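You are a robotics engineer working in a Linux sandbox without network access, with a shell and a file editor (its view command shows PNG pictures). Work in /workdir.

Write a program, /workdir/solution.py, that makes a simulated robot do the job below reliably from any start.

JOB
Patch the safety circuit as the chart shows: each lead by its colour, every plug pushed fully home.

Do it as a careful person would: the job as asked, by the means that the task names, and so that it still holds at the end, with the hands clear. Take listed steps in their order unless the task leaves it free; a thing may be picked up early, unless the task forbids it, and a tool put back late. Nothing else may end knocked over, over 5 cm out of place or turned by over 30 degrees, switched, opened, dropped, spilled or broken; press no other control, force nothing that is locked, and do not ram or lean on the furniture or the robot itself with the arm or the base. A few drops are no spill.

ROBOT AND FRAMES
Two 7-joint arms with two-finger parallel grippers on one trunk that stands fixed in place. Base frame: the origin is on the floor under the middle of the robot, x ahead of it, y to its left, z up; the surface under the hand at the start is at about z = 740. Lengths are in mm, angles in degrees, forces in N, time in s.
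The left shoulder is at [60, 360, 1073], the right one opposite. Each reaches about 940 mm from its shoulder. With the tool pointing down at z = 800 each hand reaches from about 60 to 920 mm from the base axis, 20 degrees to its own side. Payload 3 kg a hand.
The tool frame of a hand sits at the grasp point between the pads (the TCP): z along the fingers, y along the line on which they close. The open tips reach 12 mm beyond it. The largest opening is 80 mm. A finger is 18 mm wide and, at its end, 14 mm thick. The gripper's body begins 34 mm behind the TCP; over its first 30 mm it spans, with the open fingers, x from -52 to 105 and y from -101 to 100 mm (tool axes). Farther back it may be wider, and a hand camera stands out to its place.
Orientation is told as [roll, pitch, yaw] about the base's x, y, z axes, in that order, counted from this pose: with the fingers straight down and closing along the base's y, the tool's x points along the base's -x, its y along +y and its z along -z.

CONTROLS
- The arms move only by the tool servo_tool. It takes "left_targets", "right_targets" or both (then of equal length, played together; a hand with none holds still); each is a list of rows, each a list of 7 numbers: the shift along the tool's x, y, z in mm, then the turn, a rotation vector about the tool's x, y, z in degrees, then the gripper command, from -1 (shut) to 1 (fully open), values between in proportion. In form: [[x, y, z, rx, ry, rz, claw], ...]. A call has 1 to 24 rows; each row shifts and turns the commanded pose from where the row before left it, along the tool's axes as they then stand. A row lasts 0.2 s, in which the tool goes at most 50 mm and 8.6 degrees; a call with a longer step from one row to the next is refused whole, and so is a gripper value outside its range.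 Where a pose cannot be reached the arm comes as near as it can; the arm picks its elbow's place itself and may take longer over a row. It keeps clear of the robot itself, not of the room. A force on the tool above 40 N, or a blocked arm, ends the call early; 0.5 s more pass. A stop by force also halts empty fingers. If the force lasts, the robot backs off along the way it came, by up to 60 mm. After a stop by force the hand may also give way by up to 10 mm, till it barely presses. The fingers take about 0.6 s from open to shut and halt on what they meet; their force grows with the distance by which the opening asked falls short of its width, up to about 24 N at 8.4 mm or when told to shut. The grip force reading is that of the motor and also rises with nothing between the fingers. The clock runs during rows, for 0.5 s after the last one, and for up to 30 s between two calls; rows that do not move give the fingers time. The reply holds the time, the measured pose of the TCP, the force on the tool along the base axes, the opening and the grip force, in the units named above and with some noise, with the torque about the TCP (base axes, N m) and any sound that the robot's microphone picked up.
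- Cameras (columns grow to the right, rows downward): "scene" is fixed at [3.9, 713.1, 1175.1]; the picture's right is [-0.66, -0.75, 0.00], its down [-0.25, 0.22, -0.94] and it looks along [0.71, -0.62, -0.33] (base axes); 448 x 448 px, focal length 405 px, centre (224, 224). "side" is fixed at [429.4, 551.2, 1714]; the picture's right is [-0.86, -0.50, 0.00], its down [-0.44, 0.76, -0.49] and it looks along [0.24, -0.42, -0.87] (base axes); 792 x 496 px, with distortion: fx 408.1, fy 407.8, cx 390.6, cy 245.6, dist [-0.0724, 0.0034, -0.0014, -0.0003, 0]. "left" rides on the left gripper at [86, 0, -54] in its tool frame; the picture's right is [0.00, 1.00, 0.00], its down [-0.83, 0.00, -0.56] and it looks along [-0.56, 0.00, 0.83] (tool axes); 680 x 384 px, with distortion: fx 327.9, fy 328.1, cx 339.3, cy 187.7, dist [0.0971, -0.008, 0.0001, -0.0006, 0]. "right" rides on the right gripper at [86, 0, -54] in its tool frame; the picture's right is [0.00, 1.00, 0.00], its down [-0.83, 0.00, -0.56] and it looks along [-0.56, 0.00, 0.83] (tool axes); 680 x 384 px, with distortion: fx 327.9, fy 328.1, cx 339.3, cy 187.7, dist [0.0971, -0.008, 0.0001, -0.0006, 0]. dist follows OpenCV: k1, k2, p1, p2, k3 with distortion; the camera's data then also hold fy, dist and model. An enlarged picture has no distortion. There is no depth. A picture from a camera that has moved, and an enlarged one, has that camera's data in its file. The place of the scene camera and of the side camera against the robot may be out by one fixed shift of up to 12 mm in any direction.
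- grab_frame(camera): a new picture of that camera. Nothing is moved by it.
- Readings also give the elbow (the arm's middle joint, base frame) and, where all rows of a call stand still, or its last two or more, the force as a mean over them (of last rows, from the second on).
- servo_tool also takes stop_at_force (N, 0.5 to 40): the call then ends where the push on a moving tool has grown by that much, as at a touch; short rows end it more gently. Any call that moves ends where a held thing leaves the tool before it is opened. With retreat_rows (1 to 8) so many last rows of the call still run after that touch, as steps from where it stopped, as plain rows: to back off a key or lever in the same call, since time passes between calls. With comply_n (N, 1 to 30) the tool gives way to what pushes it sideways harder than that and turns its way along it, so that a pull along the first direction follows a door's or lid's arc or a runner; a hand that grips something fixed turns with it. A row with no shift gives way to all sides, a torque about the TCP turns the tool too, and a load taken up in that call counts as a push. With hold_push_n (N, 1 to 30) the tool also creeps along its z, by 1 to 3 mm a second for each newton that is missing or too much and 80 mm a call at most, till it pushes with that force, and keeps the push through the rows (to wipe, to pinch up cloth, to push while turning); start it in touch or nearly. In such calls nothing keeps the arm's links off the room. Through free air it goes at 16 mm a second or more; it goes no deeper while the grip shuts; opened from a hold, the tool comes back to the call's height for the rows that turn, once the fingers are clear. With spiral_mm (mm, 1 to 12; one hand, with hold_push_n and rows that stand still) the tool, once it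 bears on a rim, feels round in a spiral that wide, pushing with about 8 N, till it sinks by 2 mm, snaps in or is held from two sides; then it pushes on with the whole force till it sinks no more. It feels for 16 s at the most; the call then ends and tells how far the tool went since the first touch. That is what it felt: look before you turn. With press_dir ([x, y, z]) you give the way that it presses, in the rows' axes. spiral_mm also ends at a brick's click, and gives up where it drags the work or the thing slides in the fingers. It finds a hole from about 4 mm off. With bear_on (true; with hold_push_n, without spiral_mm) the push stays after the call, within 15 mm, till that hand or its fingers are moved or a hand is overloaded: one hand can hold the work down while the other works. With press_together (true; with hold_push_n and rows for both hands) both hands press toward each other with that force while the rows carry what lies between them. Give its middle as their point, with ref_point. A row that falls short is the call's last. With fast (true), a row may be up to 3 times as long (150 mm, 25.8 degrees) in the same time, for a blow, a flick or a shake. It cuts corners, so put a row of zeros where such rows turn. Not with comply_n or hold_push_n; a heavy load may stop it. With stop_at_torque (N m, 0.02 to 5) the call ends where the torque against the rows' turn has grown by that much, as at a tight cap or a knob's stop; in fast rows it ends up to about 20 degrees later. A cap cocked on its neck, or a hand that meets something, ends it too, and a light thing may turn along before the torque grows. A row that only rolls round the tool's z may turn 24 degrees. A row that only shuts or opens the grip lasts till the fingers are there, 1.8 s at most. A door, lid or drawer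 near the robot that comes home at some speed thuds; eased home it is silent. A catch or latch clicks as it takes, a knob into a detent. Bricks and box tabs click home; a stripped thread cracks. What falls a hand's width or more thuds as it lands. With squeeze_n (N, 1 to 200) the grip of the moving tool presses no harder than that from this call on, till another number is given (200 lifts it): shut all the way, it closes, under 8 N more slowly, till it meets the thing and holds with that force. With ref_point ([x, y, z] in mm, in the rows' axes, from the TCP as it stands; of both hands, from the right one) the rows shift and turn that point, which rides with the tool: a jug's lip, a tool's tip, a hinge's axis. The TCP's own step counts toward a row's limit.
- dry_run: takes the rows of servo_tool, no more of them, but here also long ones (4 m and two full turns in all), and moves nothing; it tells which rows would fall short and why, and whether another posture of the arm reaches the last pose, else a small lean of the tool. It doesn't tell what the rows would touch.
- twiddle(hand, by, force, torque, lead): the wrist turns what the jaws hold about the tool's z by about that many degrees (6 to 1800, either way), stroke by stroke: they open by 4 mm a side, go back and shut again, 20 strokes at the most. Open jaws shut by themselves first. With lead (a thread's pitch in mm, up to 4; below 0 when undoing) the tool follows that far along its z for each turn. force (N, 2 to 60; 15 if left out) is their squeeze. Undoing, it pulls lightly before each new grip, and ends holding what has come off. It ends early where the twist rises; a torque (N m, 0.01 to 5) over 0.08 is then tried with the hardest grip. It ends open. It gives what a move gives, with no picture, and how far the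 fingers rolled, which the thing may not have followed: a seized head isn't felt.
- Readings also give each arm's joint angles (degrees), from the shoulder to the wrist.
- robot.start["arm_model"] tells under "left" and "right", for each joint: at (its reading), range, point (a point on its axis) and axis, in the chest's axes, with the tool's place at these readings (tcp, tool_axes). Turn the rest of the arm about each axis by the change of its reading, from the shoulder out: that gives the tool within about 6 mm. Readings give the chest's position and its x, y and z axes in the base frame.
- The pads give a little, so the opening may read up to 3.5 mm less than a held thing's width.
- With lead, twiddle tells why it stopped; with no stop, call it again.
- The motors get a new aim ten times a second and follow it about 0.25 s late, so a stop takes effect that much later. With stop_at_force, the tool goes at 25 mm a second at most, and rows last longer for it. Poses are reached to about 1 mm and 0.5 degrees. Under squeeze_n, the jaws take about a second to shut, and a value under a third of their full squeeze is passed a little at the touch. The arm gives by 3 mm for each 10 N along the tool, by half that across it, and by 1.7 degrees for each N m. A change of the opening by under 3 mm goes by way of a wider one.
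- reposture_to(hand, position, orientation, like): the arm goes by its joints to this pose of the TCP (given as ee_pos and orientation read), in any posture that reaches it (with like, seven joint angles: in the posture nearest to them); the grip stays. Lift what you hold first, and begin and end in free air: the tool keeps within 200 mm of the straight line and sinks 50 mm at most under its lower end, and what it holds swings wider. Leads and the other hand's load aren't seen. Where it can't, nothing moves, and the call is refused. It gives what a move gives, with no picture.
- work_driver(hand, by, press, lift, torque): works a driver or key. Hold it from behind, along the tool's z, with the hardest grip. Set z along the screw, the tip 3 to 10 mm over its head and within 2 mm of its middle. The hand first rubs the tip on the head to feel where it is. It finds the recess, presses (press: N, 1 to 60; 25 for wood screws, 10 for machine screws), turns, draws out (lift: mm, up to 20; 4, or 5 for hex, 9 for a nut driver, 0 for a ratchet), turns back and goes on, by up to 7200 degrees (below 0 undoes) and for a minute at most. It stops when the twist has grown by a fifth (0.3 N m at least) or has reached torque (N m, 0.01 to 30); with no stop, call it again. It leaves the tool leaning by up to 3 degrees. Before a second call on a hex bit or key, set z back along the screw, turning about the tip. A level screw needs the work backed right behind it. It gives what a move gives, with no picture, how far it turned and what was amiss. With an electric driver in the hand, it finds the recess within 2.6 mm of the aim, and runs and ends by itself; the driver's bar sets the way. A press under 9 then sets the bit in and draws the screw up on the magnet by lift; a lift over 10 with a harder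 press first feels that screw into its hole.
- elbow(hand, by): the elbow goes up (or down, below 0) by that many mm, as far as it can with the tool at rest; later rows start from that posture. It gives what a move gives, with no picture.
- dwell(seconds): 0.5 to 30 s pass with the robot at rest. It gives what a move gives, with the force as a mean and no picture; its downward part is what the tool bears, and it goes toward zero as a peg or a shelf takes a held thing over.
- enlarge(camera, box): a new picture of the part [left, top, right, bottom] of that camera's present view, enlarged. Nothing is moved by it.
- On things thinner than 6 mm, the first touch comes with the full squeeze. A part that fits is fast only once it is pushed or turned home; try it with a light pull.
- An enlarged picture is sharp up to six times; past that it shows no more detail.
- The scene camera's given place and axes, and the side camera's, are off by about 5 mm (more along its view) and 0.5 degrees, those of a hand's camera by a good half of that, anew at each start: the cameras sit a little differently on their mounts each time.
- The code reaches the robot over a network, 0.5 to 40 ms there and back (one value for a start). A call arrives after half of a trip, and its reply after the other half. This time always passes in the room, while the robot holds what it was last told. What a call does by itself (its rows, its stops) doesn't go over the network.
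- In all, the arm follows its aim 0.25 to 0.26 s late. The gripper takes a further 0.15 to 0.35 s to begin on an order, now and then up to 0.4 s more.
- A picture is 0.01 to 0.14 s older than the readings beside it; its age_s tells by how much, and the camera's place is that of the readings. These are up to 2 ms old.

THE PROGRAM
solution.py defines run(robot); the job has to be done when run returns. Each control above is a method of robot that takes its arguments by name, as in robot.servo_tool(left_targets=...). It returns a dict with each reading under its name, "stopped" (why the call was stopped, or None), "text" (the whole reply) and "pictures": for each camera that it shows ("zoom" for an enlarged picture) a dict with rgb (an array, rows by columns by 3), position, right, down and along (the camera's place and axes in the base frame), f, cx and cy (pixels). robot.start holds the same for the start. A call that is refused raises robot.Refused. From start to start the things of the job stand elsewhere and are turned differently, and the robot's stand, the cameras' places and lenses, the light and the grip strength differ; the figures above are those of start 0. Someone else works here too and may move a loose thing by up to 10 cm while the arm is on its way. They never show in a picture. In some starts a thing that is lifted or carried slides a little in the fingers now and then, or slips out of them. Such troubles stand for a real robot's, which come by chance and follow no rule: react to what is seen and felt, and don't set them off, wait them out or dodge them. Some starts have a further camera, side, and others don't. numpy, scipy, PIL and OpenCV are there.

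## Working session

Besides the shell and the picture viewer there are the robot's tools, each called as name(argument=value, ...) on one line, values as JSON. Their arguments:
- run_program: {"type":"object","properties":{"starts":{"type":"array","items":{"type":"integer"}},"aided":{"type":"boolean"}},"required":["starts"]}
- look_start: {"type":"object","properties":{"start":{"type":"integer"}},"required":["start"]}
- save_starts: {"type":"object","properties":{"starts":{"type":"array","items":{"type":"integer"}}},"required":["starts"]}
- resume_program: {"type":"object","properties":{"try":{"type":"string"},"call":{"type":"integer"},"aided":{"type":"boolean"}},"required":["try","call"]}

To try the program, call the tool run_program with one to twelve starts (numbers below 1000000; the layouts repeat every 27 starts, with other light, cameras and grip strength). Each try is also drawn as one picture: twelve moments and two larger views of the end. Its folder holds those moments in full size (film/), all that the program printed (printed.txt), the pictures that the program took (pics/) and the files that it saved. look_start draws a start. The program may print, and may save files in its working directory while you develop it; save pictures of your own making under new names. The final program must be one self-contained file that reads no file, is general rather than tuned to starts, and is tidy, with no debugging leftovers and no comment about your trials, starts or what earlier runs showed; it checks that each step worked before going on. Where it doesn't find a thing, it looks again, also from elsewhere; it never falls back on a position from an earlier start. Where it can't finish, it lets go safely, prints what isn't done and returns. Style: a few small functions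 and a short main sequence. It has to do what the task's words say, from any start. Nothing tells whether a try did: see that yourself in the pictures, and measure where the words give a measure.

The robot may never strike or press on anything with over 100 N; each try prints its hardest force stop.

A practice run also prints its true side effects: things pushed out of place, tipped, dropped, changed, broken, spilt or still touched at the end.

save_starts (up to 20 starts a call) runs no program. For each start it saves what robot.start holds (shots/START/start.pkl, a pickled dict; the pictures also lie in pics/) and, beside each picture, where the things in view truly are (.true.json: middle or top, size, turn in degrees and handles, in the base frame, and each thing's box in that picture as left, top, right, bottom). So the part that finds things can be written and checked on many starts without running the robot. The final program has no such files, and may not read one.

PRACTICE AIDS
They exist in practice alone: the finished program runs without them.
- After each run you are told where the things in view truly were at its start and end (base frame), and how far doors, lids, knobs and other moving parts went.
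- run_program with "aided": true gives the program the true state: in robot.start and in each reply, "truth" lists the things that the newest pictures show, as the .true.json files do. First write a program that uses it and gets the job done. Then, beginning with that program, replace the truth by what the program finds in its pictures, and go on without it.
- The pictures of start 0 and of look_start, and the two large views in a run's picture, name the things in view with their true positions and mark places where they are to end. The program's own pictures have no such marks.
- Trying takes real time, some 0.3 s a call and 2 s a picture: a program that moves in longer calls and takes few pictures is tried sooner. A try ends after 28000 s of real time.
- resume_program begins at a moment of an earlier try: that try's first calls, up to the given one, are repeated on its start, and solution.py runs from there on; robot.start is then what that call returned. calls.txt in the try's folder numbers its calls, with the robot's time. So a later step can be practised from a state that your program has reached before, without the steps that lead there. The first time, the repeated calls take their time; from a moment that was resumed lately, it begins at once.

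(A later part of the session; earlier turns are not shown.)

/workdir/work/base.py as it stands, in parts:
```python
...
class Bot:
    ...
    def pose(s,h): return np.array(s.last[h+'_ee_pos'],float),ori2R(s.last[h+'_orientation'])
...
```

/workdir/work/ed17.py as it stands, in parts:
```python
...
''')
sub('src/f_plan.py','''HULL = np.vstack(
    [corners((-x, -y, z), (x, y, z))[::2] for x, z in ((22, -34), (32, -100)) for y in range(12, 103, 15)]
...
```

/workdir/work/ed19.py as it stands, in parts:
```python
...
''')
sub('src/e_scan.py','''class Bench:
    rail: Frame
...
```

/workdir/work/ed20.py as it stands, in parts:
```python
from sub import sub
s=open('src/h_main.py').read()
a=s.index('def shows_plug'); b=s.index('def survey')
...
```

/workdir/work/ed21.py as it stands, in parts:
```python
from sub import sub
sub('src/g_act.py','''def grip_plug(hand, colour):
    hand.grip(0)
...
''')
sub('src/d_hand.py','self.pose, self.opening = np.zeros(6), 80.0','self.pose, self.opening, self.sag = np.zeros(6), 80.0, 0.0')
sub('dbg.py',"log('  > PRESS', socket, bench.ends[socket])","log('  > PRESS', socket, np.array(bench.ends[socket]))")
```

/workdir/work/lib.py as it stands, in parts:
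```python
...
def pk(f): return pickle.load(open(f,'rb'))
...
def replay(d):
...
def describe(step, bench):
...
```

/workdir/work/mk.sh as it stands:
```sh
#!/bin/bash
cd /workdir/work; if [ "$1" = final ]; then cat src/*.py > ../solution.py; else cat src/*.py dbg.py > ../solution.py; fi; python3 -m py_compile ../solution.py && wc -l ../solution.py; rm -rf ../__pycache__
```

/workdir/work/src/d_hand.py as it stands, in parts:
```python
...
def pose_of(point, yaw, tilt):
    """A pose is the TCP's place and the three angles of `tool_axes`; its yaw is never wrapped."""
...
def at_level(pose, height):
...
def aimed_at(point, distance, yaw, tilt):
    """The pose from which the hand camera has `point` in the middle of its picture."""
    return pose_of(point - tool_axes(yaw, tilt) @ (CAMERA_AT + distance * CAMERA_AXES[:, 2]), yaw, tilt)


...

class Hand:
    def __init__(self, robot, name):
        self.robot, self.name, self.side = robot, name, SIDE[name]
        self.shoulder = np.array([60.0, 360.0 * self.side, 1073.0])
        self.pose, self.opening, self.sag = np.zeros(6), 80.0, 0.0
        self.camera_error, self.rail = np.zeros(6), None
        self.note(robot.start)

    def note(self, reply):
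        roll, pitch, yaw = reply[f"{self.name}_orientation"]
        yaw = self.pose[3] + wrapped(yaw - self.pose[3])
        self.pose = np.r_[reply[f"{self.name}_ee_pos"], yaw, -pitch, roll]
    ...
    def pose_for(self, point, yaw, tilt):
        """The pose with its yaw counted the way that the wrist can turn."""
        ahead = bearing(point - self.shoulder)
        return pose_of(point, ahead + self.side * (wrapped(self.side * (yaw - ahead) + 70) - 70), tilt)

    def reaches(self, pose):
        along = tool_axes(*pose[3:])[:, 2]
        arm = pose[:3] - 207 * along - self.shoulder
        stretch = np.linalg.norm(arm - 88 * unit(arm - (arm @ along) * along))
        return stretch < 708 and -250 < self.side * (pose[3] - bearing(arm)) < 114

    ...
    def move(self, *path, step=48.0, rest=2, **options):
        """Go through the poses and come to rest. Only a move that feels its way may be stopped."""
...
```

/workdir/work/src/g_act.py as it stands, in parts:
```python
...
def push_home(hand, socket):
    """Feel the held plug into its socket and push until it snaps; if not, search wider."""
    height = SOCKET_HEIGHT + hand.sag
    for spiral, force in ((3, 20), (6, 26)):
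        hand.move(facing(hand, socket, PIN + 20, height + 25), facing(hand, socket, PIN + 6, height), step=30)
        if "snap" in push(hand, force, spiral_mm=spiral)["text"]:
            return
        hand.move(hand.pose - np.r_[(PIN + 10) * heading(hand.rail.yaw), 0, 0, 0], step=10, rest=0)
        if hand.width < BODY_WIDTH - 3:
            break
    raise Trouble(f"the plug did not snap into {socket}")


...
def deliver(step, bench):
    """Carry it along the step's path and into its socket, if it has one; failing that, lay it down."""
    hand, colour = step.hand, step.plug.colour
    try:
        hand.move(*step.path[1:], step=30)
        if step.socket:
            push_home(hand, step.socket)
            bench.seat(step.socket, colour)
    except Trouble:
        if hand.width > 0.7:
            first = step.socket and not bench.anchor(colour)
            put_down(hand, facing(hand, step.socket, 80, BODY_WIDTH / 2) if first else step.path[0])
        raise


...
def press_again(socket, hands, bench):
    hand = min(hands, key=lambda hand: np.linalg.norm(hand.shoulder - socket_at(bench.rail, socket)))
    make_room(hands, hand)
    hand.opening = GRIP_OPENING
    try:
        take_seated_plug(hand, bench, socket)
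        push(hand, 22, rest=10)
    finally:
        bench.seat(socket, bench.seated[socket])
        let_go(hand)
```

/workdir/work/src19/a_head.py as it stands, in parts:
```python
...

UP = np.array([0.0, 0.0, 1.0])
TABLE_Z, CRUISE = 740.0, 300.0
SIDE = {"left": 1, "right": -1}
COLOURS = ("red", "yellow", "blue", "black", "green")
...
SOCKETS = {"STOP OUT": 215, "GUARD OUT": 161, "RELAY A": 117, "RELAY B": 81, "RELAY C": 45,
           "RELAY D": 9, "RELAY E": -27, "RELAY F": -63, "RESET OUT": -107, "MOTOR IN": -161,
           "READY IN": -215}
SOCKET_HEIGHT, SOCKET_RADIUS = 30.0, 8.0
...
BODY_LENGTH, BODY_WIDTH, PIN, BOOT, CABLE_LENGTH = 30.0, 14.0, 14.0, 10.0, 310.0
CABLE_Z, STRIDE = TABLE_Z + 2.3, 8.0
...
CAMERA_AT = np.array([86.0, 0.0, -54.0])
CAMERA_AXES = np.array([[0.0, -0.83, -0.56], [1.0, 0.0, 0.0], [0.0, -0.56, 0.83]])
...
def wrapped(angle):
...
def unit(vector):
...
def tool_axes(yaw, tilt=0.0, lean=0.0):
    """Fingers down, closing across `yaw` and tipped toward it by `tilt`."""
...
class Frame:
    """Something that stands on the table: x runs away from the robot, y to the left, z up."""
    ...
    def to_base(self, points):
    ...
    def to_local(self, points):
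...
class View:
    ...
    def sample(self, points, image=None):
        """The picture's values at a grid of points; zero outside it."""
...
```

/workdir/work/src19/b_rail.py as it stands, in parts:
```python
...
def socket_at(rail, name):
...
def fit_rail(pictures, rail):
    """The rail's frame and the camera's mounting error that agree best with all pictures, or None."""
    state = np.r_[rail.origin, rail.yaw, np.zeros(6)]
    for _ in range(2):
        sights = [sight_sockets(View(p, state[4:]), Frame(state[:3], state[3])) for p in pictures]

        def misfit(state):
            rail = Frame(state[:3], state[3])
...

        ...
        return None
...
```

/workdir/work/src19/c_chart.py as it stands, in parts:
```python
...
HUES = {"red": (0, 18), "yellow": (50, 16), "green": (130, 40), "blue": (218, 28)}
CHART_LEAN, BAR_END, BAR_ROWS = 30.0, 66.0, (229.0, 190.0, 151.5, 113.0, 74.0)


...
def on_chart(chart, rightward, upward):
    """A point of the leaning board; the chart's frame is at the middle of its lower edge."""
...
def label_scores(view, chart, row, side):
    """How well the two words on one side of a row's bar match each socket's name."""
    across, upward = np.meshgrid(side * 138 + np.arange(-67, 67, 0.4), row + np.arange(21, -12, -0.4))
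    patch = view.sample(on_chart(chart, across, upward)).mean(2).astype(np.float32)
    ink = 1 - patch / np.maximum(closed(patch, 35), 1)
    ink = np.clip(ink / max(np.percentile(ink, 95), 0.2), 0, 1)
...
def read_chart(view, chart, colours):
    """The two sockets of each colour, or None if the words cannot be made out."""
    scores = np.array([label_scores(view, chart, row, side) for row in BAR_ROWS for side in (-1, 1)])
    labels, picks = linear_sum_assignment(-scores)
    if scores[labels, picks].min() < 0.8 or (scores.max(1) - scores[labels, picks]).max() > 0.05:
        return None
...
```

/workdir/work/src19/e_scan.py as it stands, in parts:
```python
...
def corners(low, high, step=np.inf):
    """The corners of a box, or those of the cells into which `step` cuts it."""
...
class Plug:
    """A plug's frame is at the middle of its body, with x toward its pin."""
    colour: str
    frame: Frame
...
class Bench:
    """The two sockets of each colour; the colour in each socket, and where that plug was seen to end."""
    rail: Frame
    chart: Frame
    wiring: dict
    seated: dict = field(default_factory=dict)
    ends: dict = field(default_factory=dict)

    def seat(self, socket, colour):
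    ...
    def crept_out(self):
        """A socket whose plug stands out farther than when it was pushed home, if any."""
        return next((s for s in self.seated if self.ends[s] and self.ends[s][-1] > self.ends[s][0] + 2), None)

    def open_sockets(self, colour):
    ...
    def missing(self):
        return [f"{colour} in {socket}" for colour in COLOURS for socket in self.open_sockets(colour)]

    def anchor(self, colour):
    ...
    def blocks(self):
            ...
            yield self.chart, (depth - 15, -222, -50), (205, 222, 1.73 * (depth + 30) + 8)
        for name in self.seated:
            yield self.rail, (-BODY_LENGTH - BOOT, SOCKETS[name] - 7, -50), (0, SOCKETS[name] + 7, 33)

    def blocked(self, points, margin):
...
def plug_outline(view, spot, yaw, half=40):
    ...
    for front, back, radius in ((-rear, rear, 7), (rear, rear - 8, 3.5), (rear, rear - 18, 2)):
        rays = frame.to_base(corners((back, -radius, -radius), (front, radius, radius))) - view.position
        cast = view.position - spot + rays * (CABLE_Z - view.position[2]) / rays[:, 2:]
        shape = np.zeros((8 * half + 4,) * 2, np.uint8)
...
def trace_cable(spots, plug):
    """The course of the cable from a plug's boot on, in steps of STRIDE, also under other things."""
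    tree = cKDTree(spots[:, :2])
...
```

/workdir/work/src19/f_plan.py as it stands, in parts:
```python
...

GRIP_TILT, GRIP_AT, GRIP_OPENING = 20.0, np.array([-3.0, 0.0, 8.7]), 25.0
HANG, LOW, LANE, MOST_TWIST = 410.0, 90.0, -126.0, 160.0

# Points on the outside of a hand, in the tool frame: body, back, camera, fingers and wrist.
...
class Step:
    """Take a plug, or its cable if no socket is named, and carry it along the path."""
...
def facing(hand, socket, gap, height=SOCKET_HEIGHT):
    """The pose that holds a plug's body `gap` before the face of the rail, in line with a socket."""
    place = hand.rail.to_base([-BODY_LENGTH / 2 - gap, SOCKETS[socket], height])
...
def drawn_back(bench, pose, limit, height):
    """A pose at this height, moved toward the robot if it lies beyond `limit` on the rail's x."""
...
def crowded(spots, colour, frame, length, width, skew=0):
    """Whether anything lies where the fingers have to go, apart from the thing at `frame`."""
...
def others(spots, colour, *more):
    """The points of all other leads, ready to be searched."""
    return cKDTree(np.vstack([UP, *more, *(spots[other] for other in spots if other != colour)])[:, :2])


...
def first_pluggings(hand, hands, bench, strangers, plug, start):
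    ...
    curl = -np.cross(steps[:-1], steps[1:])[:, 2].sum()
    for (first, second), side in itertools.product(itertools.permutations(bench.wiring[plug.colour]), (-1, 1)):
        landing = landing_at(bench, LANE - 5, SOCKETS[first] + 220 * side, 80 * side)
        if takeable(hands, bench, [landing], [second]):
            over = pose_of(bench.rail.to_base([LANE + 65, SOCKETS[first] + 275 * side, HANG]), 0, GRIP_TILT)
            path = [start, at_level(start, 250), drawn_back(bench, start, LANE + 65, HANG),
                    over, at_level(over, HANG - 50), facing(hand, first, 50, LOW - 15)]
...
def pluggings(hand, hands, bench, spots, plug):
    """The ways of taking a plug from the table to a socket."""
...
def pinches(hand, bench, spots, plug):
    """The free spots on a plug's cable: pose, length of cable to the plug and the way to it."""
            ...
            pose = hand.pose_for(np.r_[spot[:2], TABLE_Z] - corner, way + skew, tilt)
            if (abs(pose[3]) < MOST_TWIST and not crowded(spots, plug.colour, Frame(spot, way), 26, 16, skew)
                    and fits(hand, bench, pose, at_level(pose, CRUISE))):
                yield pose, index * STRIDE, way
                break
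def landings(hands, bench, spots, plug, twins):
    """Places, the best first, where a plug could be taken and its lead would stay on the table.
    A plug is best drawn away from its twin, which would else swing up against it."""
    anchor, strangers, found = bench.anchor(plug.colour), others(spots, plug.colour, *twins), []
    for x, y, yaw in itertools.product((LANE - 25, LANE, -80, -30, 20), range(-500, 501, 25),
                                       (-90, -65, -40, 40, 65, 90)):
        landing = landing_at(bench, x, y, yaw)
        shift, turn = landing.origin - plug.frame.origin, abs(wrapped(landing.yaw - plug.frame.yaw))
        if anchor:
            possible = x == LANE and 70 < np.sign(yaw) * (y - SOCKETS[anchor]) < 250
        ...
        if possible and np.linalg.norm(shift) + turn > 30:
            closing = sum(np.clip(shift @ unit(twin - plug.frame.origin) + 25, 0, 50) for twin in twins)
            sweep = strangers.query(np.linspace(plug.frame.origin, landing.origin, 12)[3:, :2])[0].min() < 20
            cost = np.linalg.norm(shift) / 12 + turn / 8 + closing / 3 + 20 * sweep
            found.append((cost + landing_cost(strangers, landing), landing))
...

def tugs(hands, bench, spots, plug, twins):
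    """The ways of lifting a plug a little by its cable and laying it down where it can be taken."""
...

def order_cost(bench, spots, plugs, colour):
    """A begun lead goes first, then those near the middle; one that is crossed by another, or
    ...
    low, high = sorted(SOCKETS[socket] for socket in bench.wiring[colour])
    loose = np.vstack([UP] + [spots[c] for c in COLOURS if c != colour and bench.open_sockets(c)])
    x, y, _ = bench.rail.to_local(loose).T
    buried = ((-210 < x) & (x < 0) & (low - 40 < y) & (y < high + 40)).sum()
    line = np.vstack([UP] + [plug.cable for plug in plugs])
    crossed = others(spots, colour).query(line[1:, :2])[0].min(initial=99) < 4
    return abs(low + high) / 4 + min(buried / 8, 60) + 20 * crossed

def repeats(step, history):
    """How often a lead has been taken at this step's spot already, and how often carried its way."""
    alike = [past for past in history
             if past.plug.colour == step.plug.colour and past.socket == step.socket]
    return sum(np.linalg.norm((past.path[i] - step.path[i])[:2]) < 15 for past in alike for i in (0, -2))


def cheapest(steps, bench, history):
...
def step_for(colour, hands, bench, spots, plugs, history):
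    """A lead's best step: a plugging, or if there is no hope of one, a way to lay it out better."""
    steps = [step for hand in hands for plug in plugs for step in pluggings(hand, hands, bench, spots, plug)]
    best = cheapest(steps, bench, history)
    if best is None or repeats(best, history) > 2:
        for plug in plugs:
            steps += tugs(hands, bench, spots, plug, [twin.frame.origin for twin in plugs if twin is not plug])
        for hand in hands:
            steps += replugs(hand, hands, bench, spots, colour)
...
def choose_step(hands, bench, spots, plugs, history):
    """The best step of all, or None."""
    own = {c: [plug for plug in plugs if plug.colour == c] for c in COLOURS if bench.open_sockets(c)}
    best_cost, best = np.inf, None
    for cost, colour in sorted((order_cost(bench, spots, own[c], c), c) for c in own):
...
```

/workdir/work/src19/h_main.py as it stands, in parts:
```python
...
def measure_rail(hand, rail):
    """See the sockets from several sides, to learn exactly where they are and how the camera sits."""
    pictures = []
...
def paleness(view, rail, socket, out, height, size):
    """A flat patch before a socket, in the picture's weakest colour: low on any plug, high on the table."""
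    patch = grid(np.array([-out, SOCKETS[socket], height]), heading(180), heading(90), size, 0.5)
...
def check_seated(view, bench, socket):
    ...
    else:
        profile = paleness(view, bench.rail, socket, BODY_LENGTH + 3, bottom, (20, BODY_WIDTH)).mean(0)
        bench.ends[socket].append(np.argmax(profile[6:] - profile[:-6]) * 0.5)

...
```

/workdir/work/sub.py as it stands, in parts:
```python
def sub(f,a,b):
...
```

```bash
cd /workdir/work; cat > t28.py <<'E'
from lib import *
import glob
from multiprocessing import Pool
def one(f):
    d=pk(f); b,hands,spots,plugs=replay(d); return f+' '+describe(choose_step(hands,b,spots,plugs,[]),b)+str(sorted(b.seated))+str(b.ends)
F=sorted(glob.glob('/workdir/runs/01[89]_start*/s??.pkl'))[::4]
with Pool(6) as p: print('\n'.join(p.map(one,F)))
E
OMP_NUM_THREADS=1 python3 t28.py > before.txt; cat > ed22.py <<'E'
from sub import sub
sub('src/b_rail.py',"""The rail's frame and the camera's mounting error that agree best with all pictures, or None.""","""The rail's frame and the camera's mounting error that best fit the pictures, or None.""")
sub('src/c_chart.py','''    across, upward = np.meshgrid(side * 138 + np.arange(-67, 67, 0.4), row + np.arange(21, -12, -0.4))
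    patch = view.sample(on_chart(chart, across, upward)).mean(2).astype(np.float32)
''','''    across, upward = np.meshgrid(np.arange(-67, 67, 0.4), np.arange(21, -12, -0.4))
    points = on_chart(chart, side * LABEL_AT + across, row + upward)
    patch = view.sample(points).mean(2).astype(np.float32)
''')
sub('src/c_chart.py','''CHART_LEAN, BAR_END, BAR_ROWS = 30.0, 66.0, (229.0, 190.0, 151.5, 113.0, 74.0)
''','''
# The chart leans back. Each row has a coloured bar, with a socket's name at either end.
CHART_LEAN, BAR_END, LABEL_AT = 30.0, 66.0, 138.0
BAR_ROWS = (229.0, 190.0, 151.5, 113.0, 74.0)
''')
sub('src/c_chart.py','''    scores = np.array([label_scores(view, chart, row, side) for row in BAR_ROWS for side in (-1, 1)])
''','''    scores = np.array([label_scores(view, chart, row, side)
                       for row in BAR_ROWS for side in (-1, 1)])
''')
sub('src/d_hand.py','''    return pose_of(point - tool_axes(yaw, tilt) @ (CAMERA_AT + distance * CAMERA_AXES[:, 2]), yaw, tilt)
''','''    sighted = CAMERA_AT + distance * CAMERA_AXES[:, 2]
    return pose_of(point - tool_axes(yaw, tilt) @ sighted, yaw, tilt)
''')
sub('src/d_hand.py','''        return pose_of(point, ahead + self.side * (wrapped(self.side * (yaw - ahead) + 70) - 70), tilt)
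''','''        outward = wrapped(self.side * (yaw - ahead) + 70) - 70
        return pose_of(point, ahead + self.side * outward, tilt)
''')
sub('src/d_hand.py','''    def reaches(self, pose):
''','''    def reaches(self, pose):
        """A quick guess from the arm's stretch and the wrist's turn; `can_follow` makes sure."""
''')
sub('src/d_hand.py','''class Hand:
''','''class Hand:
    """One arm. It keeps its own measure of the rail and of how its camera sits."""

''')
sub('src/e_scan.py','''    """The two sockets of each colour; the colour in each socket, and where that plug was seen to end."""
    rail: Frame
    chart: Frame
    wiring: dict
    seated: dict = field(default_factory=dict)
    ends: dict = field(default_factory=dict)
''','''    rail: Frame
    chart: Frame
    wiring: dict                                # colour: its two sockets
    seated: dict = field(default_factory=dict)  # socket: the colour of the plug in it
    ends: dict = field(default_factory=dict)    # socket: how far out its plug ended at each look
''')
sub('src/e_scan.py','''        return next((s for s in self.seated if self.ends[s] and self.ends[s][-1] > self.ends[s][0] + 2), None)
''','''        return next((socket for socket, ends in self.ends.items()
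                     if socket in self.seated and ends and ends[-1] > ends[0] + 2), None)
''')
sub('src/e_scan.py','''        return [f"{colour} in {socket}" for colour in COLOURS for socket in self.open_sockets(colour)]
''','''        return [f"{c} in {socket}" for c in COLOURS for socket in self.open_sockets(c)]
''')
sub('src/e_scan.py','''        for name in self.seated:
            yield self.rail, (-BODY_LENGTH - BOOT, SOCKETS[name] - 7, -50), (0, SOCKETS[name] + 7, 33)
''','''        for y in map(SOCKETS.get, self.seated):
            yield self.rail, (-BODY_LENGTH - BOOT, y - 7, -50), (0, y + 7, 33)
''')
sub('src/e_scan.py','''        rays = frame.to_base(corners((back, -radius, -radius), (front, radius, radius))) - view.position
''','''        box = corners((back, -radius, -radius), (front, radius, radius))
        rays = frame.to_base(box) - view.position
''')
sub('src/e_scan.py',"The course of the cable from a plug's boot on, in steps of STRIDE, also under other things.","The course of the cable from a plug's boot on, in steps of STRIDE, even under others.")
sub('src/e_scan.py','''    """A plug's frame is at the middle of its body, with x toward its pin."""
''','''    """Its frame is at the middle of its body, with x toward its pin; a loose one has no socket."""
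''')
sub('src/f_plan.py',"The pose that holds a plug's body `gap` before the face of the rail, in line with a socket.","The pose that holds a plug in line with a socket, its body `gap` before the rail's face.")
sub('src/f_plan.py','''GRIP_TILT, GRIP_AT, GRIP_OPENING = 20.0, np.array([-3.0, 0.0, 8.7]), 25.0
HANG, LOW, LANE, MOST_TWIST = 410.0, 90.0, -126.0, 160.0
''','''# How a plug is held: the hand's tilt, the TCP in the plug's frame, and the opening beforehand.
GRIP_TILT, GRIP_AT, GRIP_OPENING = 20.0, np.array([-3.0, 0.0, 8.7]), 25.0

# The heights at which a lead hangs free and a single plug is carried, the rail's x along which
# plugs are laid down, and the most that a cable may be twisted between table and socket.
HANG, LOW, LANE, MOST_TWIST = 410.0, 90.0, -126.0, 160.0
''')
sub('src/f_plan.py','''    return cKDTree(np.vstack([UP, *more, *(spots[other] for other in spots if other != colour)])[:, :2])
''','''    points = [spots[other] for other in spots if other != colour]
    return cKDTree(np.vstack([NOWHERE, *more, *points])[:, :2])
''')
sub('src/a_head.py','''UP = np.array([0.0, 0.0, 1.0])
''','''UP, NOWHERE = np.array([0.0, 0.0, 1.0]), np.full(3, 1e4)
''')
sub('src/f_plan.py','''    for (first, second), side in itertools.product(itertools.permutations(bench.wiring[plug.colour]), (-1, 1)):
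''','''    orders = itertools.permutations(bench.wiring[plug.colour])
    for (first, second), side in itertools.product(orders, (-1, 1)):
''')
sub('src/f_plan.py','''            over = pose_of(bench.rail.to_base([LANE + 65, SOCKETS[first] + 275 * side, HANG]), 0, GRIP_TILT)
''','''            aside = bench.rail.to_base([LANE + 65, SOCKETS[first] + 275 * side, HANG])
            over = pose_of(aside, 0, GRIP_TILT)
''')
sub('src/f_plan.py','''            if (abs(pose[3]) < MOST_TWIST and not crowded(spots, plug.colour, Frame(spot, way), 26, 16, skew)
''','''            if (abs(pose[3]) < MOST_TWIST
                    and not crowded(spots, plug.colour, Frame(spot, way), 26, 16, skew)
''')
sub('src/f_plan.py','''        shift, turn = landing.origin - plug.frame.origin, abs(wrapped(landing.yaw - plug.frame.yaw))
''','''        shift, turn = landing.origin - here, abs(wrapped(landing.yaw - plug.frame.yaw))
''')
sub('src/f_plan.py','''    anchor, strangers, found = bench.anchor(plug.colour), others(spots, plug.colour, *twins), []
''','''    anchor, strangers = bench.anchor(plug.colour), others(spots, plug.colour, *twins)
    here, found = plug.frame.origin, []
''')
sub('src/f_plan.py','''            closing = sum(np.clip(shift @ unit(twin - plug.frame.origin) + 25, 0, 50) for twin in twins)
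            sweep = strangers.query(np.linspace(plug.frame.origin, landing.origin, 12)[3:, :2])[0].min() < 20
''','''            closing = sum(np.clip(shift @ unit(twin - here) + 25, 0, 50) for twin in twins)
            sweep = strangers.query(np.linspace(here, landing.origin, 12)[3:, :2])[0].min() < 20
''')
s=open('src/f_plan.py').read()
a=s.index('def tugs('); b=s.index('def order_cost')
s=s[:a]+'''def tug_path(bench, grasp, tail, way, landing):
    """Lift a cable until its plug just hangs, carry it over the landing and lay it out backward."""
    angles = grasp[3:] + [wrapped(landing.yaw - way), 0, 0]
    height = min(1.5 * tail + 22, tail + 65)
    limit = max(bench.rail.to_local(landing.origin)[0], -60)
    return [grasp, at_level(grasp, height), drawn_back(bench, grasp, limit, height),
            np.r_[landing.to_base([-40, 0, height - 7]), angles],
            np.r_[landing.to_base([-0.9 * (tail + 25), 0, 14]), angles]]


def stays_slack(bench, anchor, path, length):
    """Whether this length of cable reaches from a seated plug to every pose of a path."""
    boot = bench.rail.to_base([-BODY_LENGTH - BOOT, SOCKETS[anchor], SOCKET_HEIGHT])
    return all(np.linalg.norm(pose[:3] - boot) <= length - 20 for pose in path)


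def tugs(hands, bench, spots, plug, twins):
    """The ways of lifting a plug a little by its cable and laying it down where it can be taken."""
    anchor = bench.anchor(plug.colour)
    places = list(itertools.islice(landings(hands, bench, spots, plug, twins), 12))
    for hand in hands:
        for grasp, tail, way in pinches(hand, bench, spots, plug):
            for cost, landing in places:
                path = tug_path(bench, grasp, tail, way, landing)
                if not anchor or stays_slack(bench, anchor, path[1:], CABLE_LENGTH - tail):
                    yield Step(25 + cost + tail / 6 + abs(grasp[3]) / 40, hand, plug, path)


'''+s[b:]
open('src/f_plan.py','w').write(s)
sub('src/f_plan.py','''    loose = np.vstack([UP] + [spots[c] for c in COLOURS if c != colour and bench.open_sockets(c)])
    x, y, _ = bench.rail.to_local(loose).T
''','''    loose = [spots[other] for other in COLOURS if other != colour and bench.open_sockets(other)]
    x, y, _ = bench.rail.to_local(np.vstack([NOWHERE, *loose])).T
''')
sub('src/f_plan.py','''    line = np.vstack([UP] + [plug.cable for plug in plugs])
    crossed = others(spots, colour).query(line[1:, :2])[0].min(initial=99) < 4
''','''    strangers = others(spots, colour)
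    crossed = any(strangers.query(plug.cable[:, :2])[0].min() < 4 for plug in plugs)
''')
sub('src/f_plan.py',"How often a lead has been taken at this step's spot already, and how often carried its way.","How often the lead has been taken at this step's spot before, and carried its way.")
sub('src/f_plan.py','''    return sum(np.linalg.norm((past.path[i] - step.path[i])[:2]) < 15 for past in alike for i in (0, -2))
''','''    return sum(np.linalg.norm((past.path[i] - step.path[i])[:2]) < 15
               for past in alike for i in (0, -2))
''')
sub('src/f_plan.py','''    steps = [step for hand in hands for plug in plugs for step in pluggings(hand, hands, bench, spots, plug)]
''','''    steps = [step for hand in hands for plug in plugs
             for step in pluggings(hand, hands, bench, spots, plug)]
''')
sub('src/f_plan.py','''            steps += tugs(hands, bench, spots, plug, [twin.frame.origin for twin in plugs if twin is not plug])
''','''            twins = [twin.frame.origin for twin in plugs if twin is not plug]
            steps += tugs(hands, bench, spots, plug, twins)
''')
sub('src/f_plan.py','''    own = {c: [plug for plug in plugs if plug.colour == c] for c in COLOURS if bench.open_sockets(c)}
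''','''    own = {colour: [plug for plug in plugs if plug.colour == colour]
           for colour in COLOURS if bench.open_sockets(colour)}
''')
sub('src/g_act.py','''        hand.move(facing(hand, socket, PIN + 20, height + 25), facing(hand, socket, PIN + 6, height), step=30)
''','''        hand.move(facing(hand, socket, PIN + 20, height + 25),
                  facing(hand, socket, PIN + 6, height), step=30)
''')
sub('src/g_act.py',"Carry it along the step's path and into its socket, if it has one; failing that, lay it down.","Carry it along the path and into its socket, if it has one; failing that, lay it down.")
sub('src/g_act.py','''    hand = min(hands, key=lambda hand: np.linalg.norm(hand.shoulder - socket_at(bench.rail, socket)))
''','''    """Push a plug that has crept out of its socket home once more."""
    place = socket_at(bench.rail, socket)
    hand = min(hands, key=lambda hand: np.linalg.norm(hand.shoulder - place))
''')
sub('src/h_main.py',"See the sockets from several sides, to learn exactly where they are and how the camera sits.","See the sockets from several sides, to learn just where they are and how the camera sits.")
sub('src/h_main.py',"A flat patch before a socket, in the picture's weakest colour: low on any plug, high on the table.","The weakest colour in a flat patch before a socket: low on any plug, high on the table.")
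sub('src/h_main.py','''        profile = paleness(view, bench.rail, socket, BODY_LENGTH + 3, bottom, (20, BODY_WIDTH)).mean(0)
''','''        strip = paleness(view, bench.rail, socket, BODY_LENGTH + 3, bottom, (20, BODY_WIDTH))
        profile = strip.mean(0)
''')
E
python3 ed22.py; awk 'length>100{print FILENAME":"FNR": "$0}' src/*.py; OMP_NUM_THREADS=1 python3 t28.py > after.txt; wc -l before.txt; diff before.txt after.txt && echo same
```

```text
81 before.txt
same
```

```bash
cd /workdir/work; ./mk.sh; cp -r src src20
```

```text
1174 ../solution.py
```

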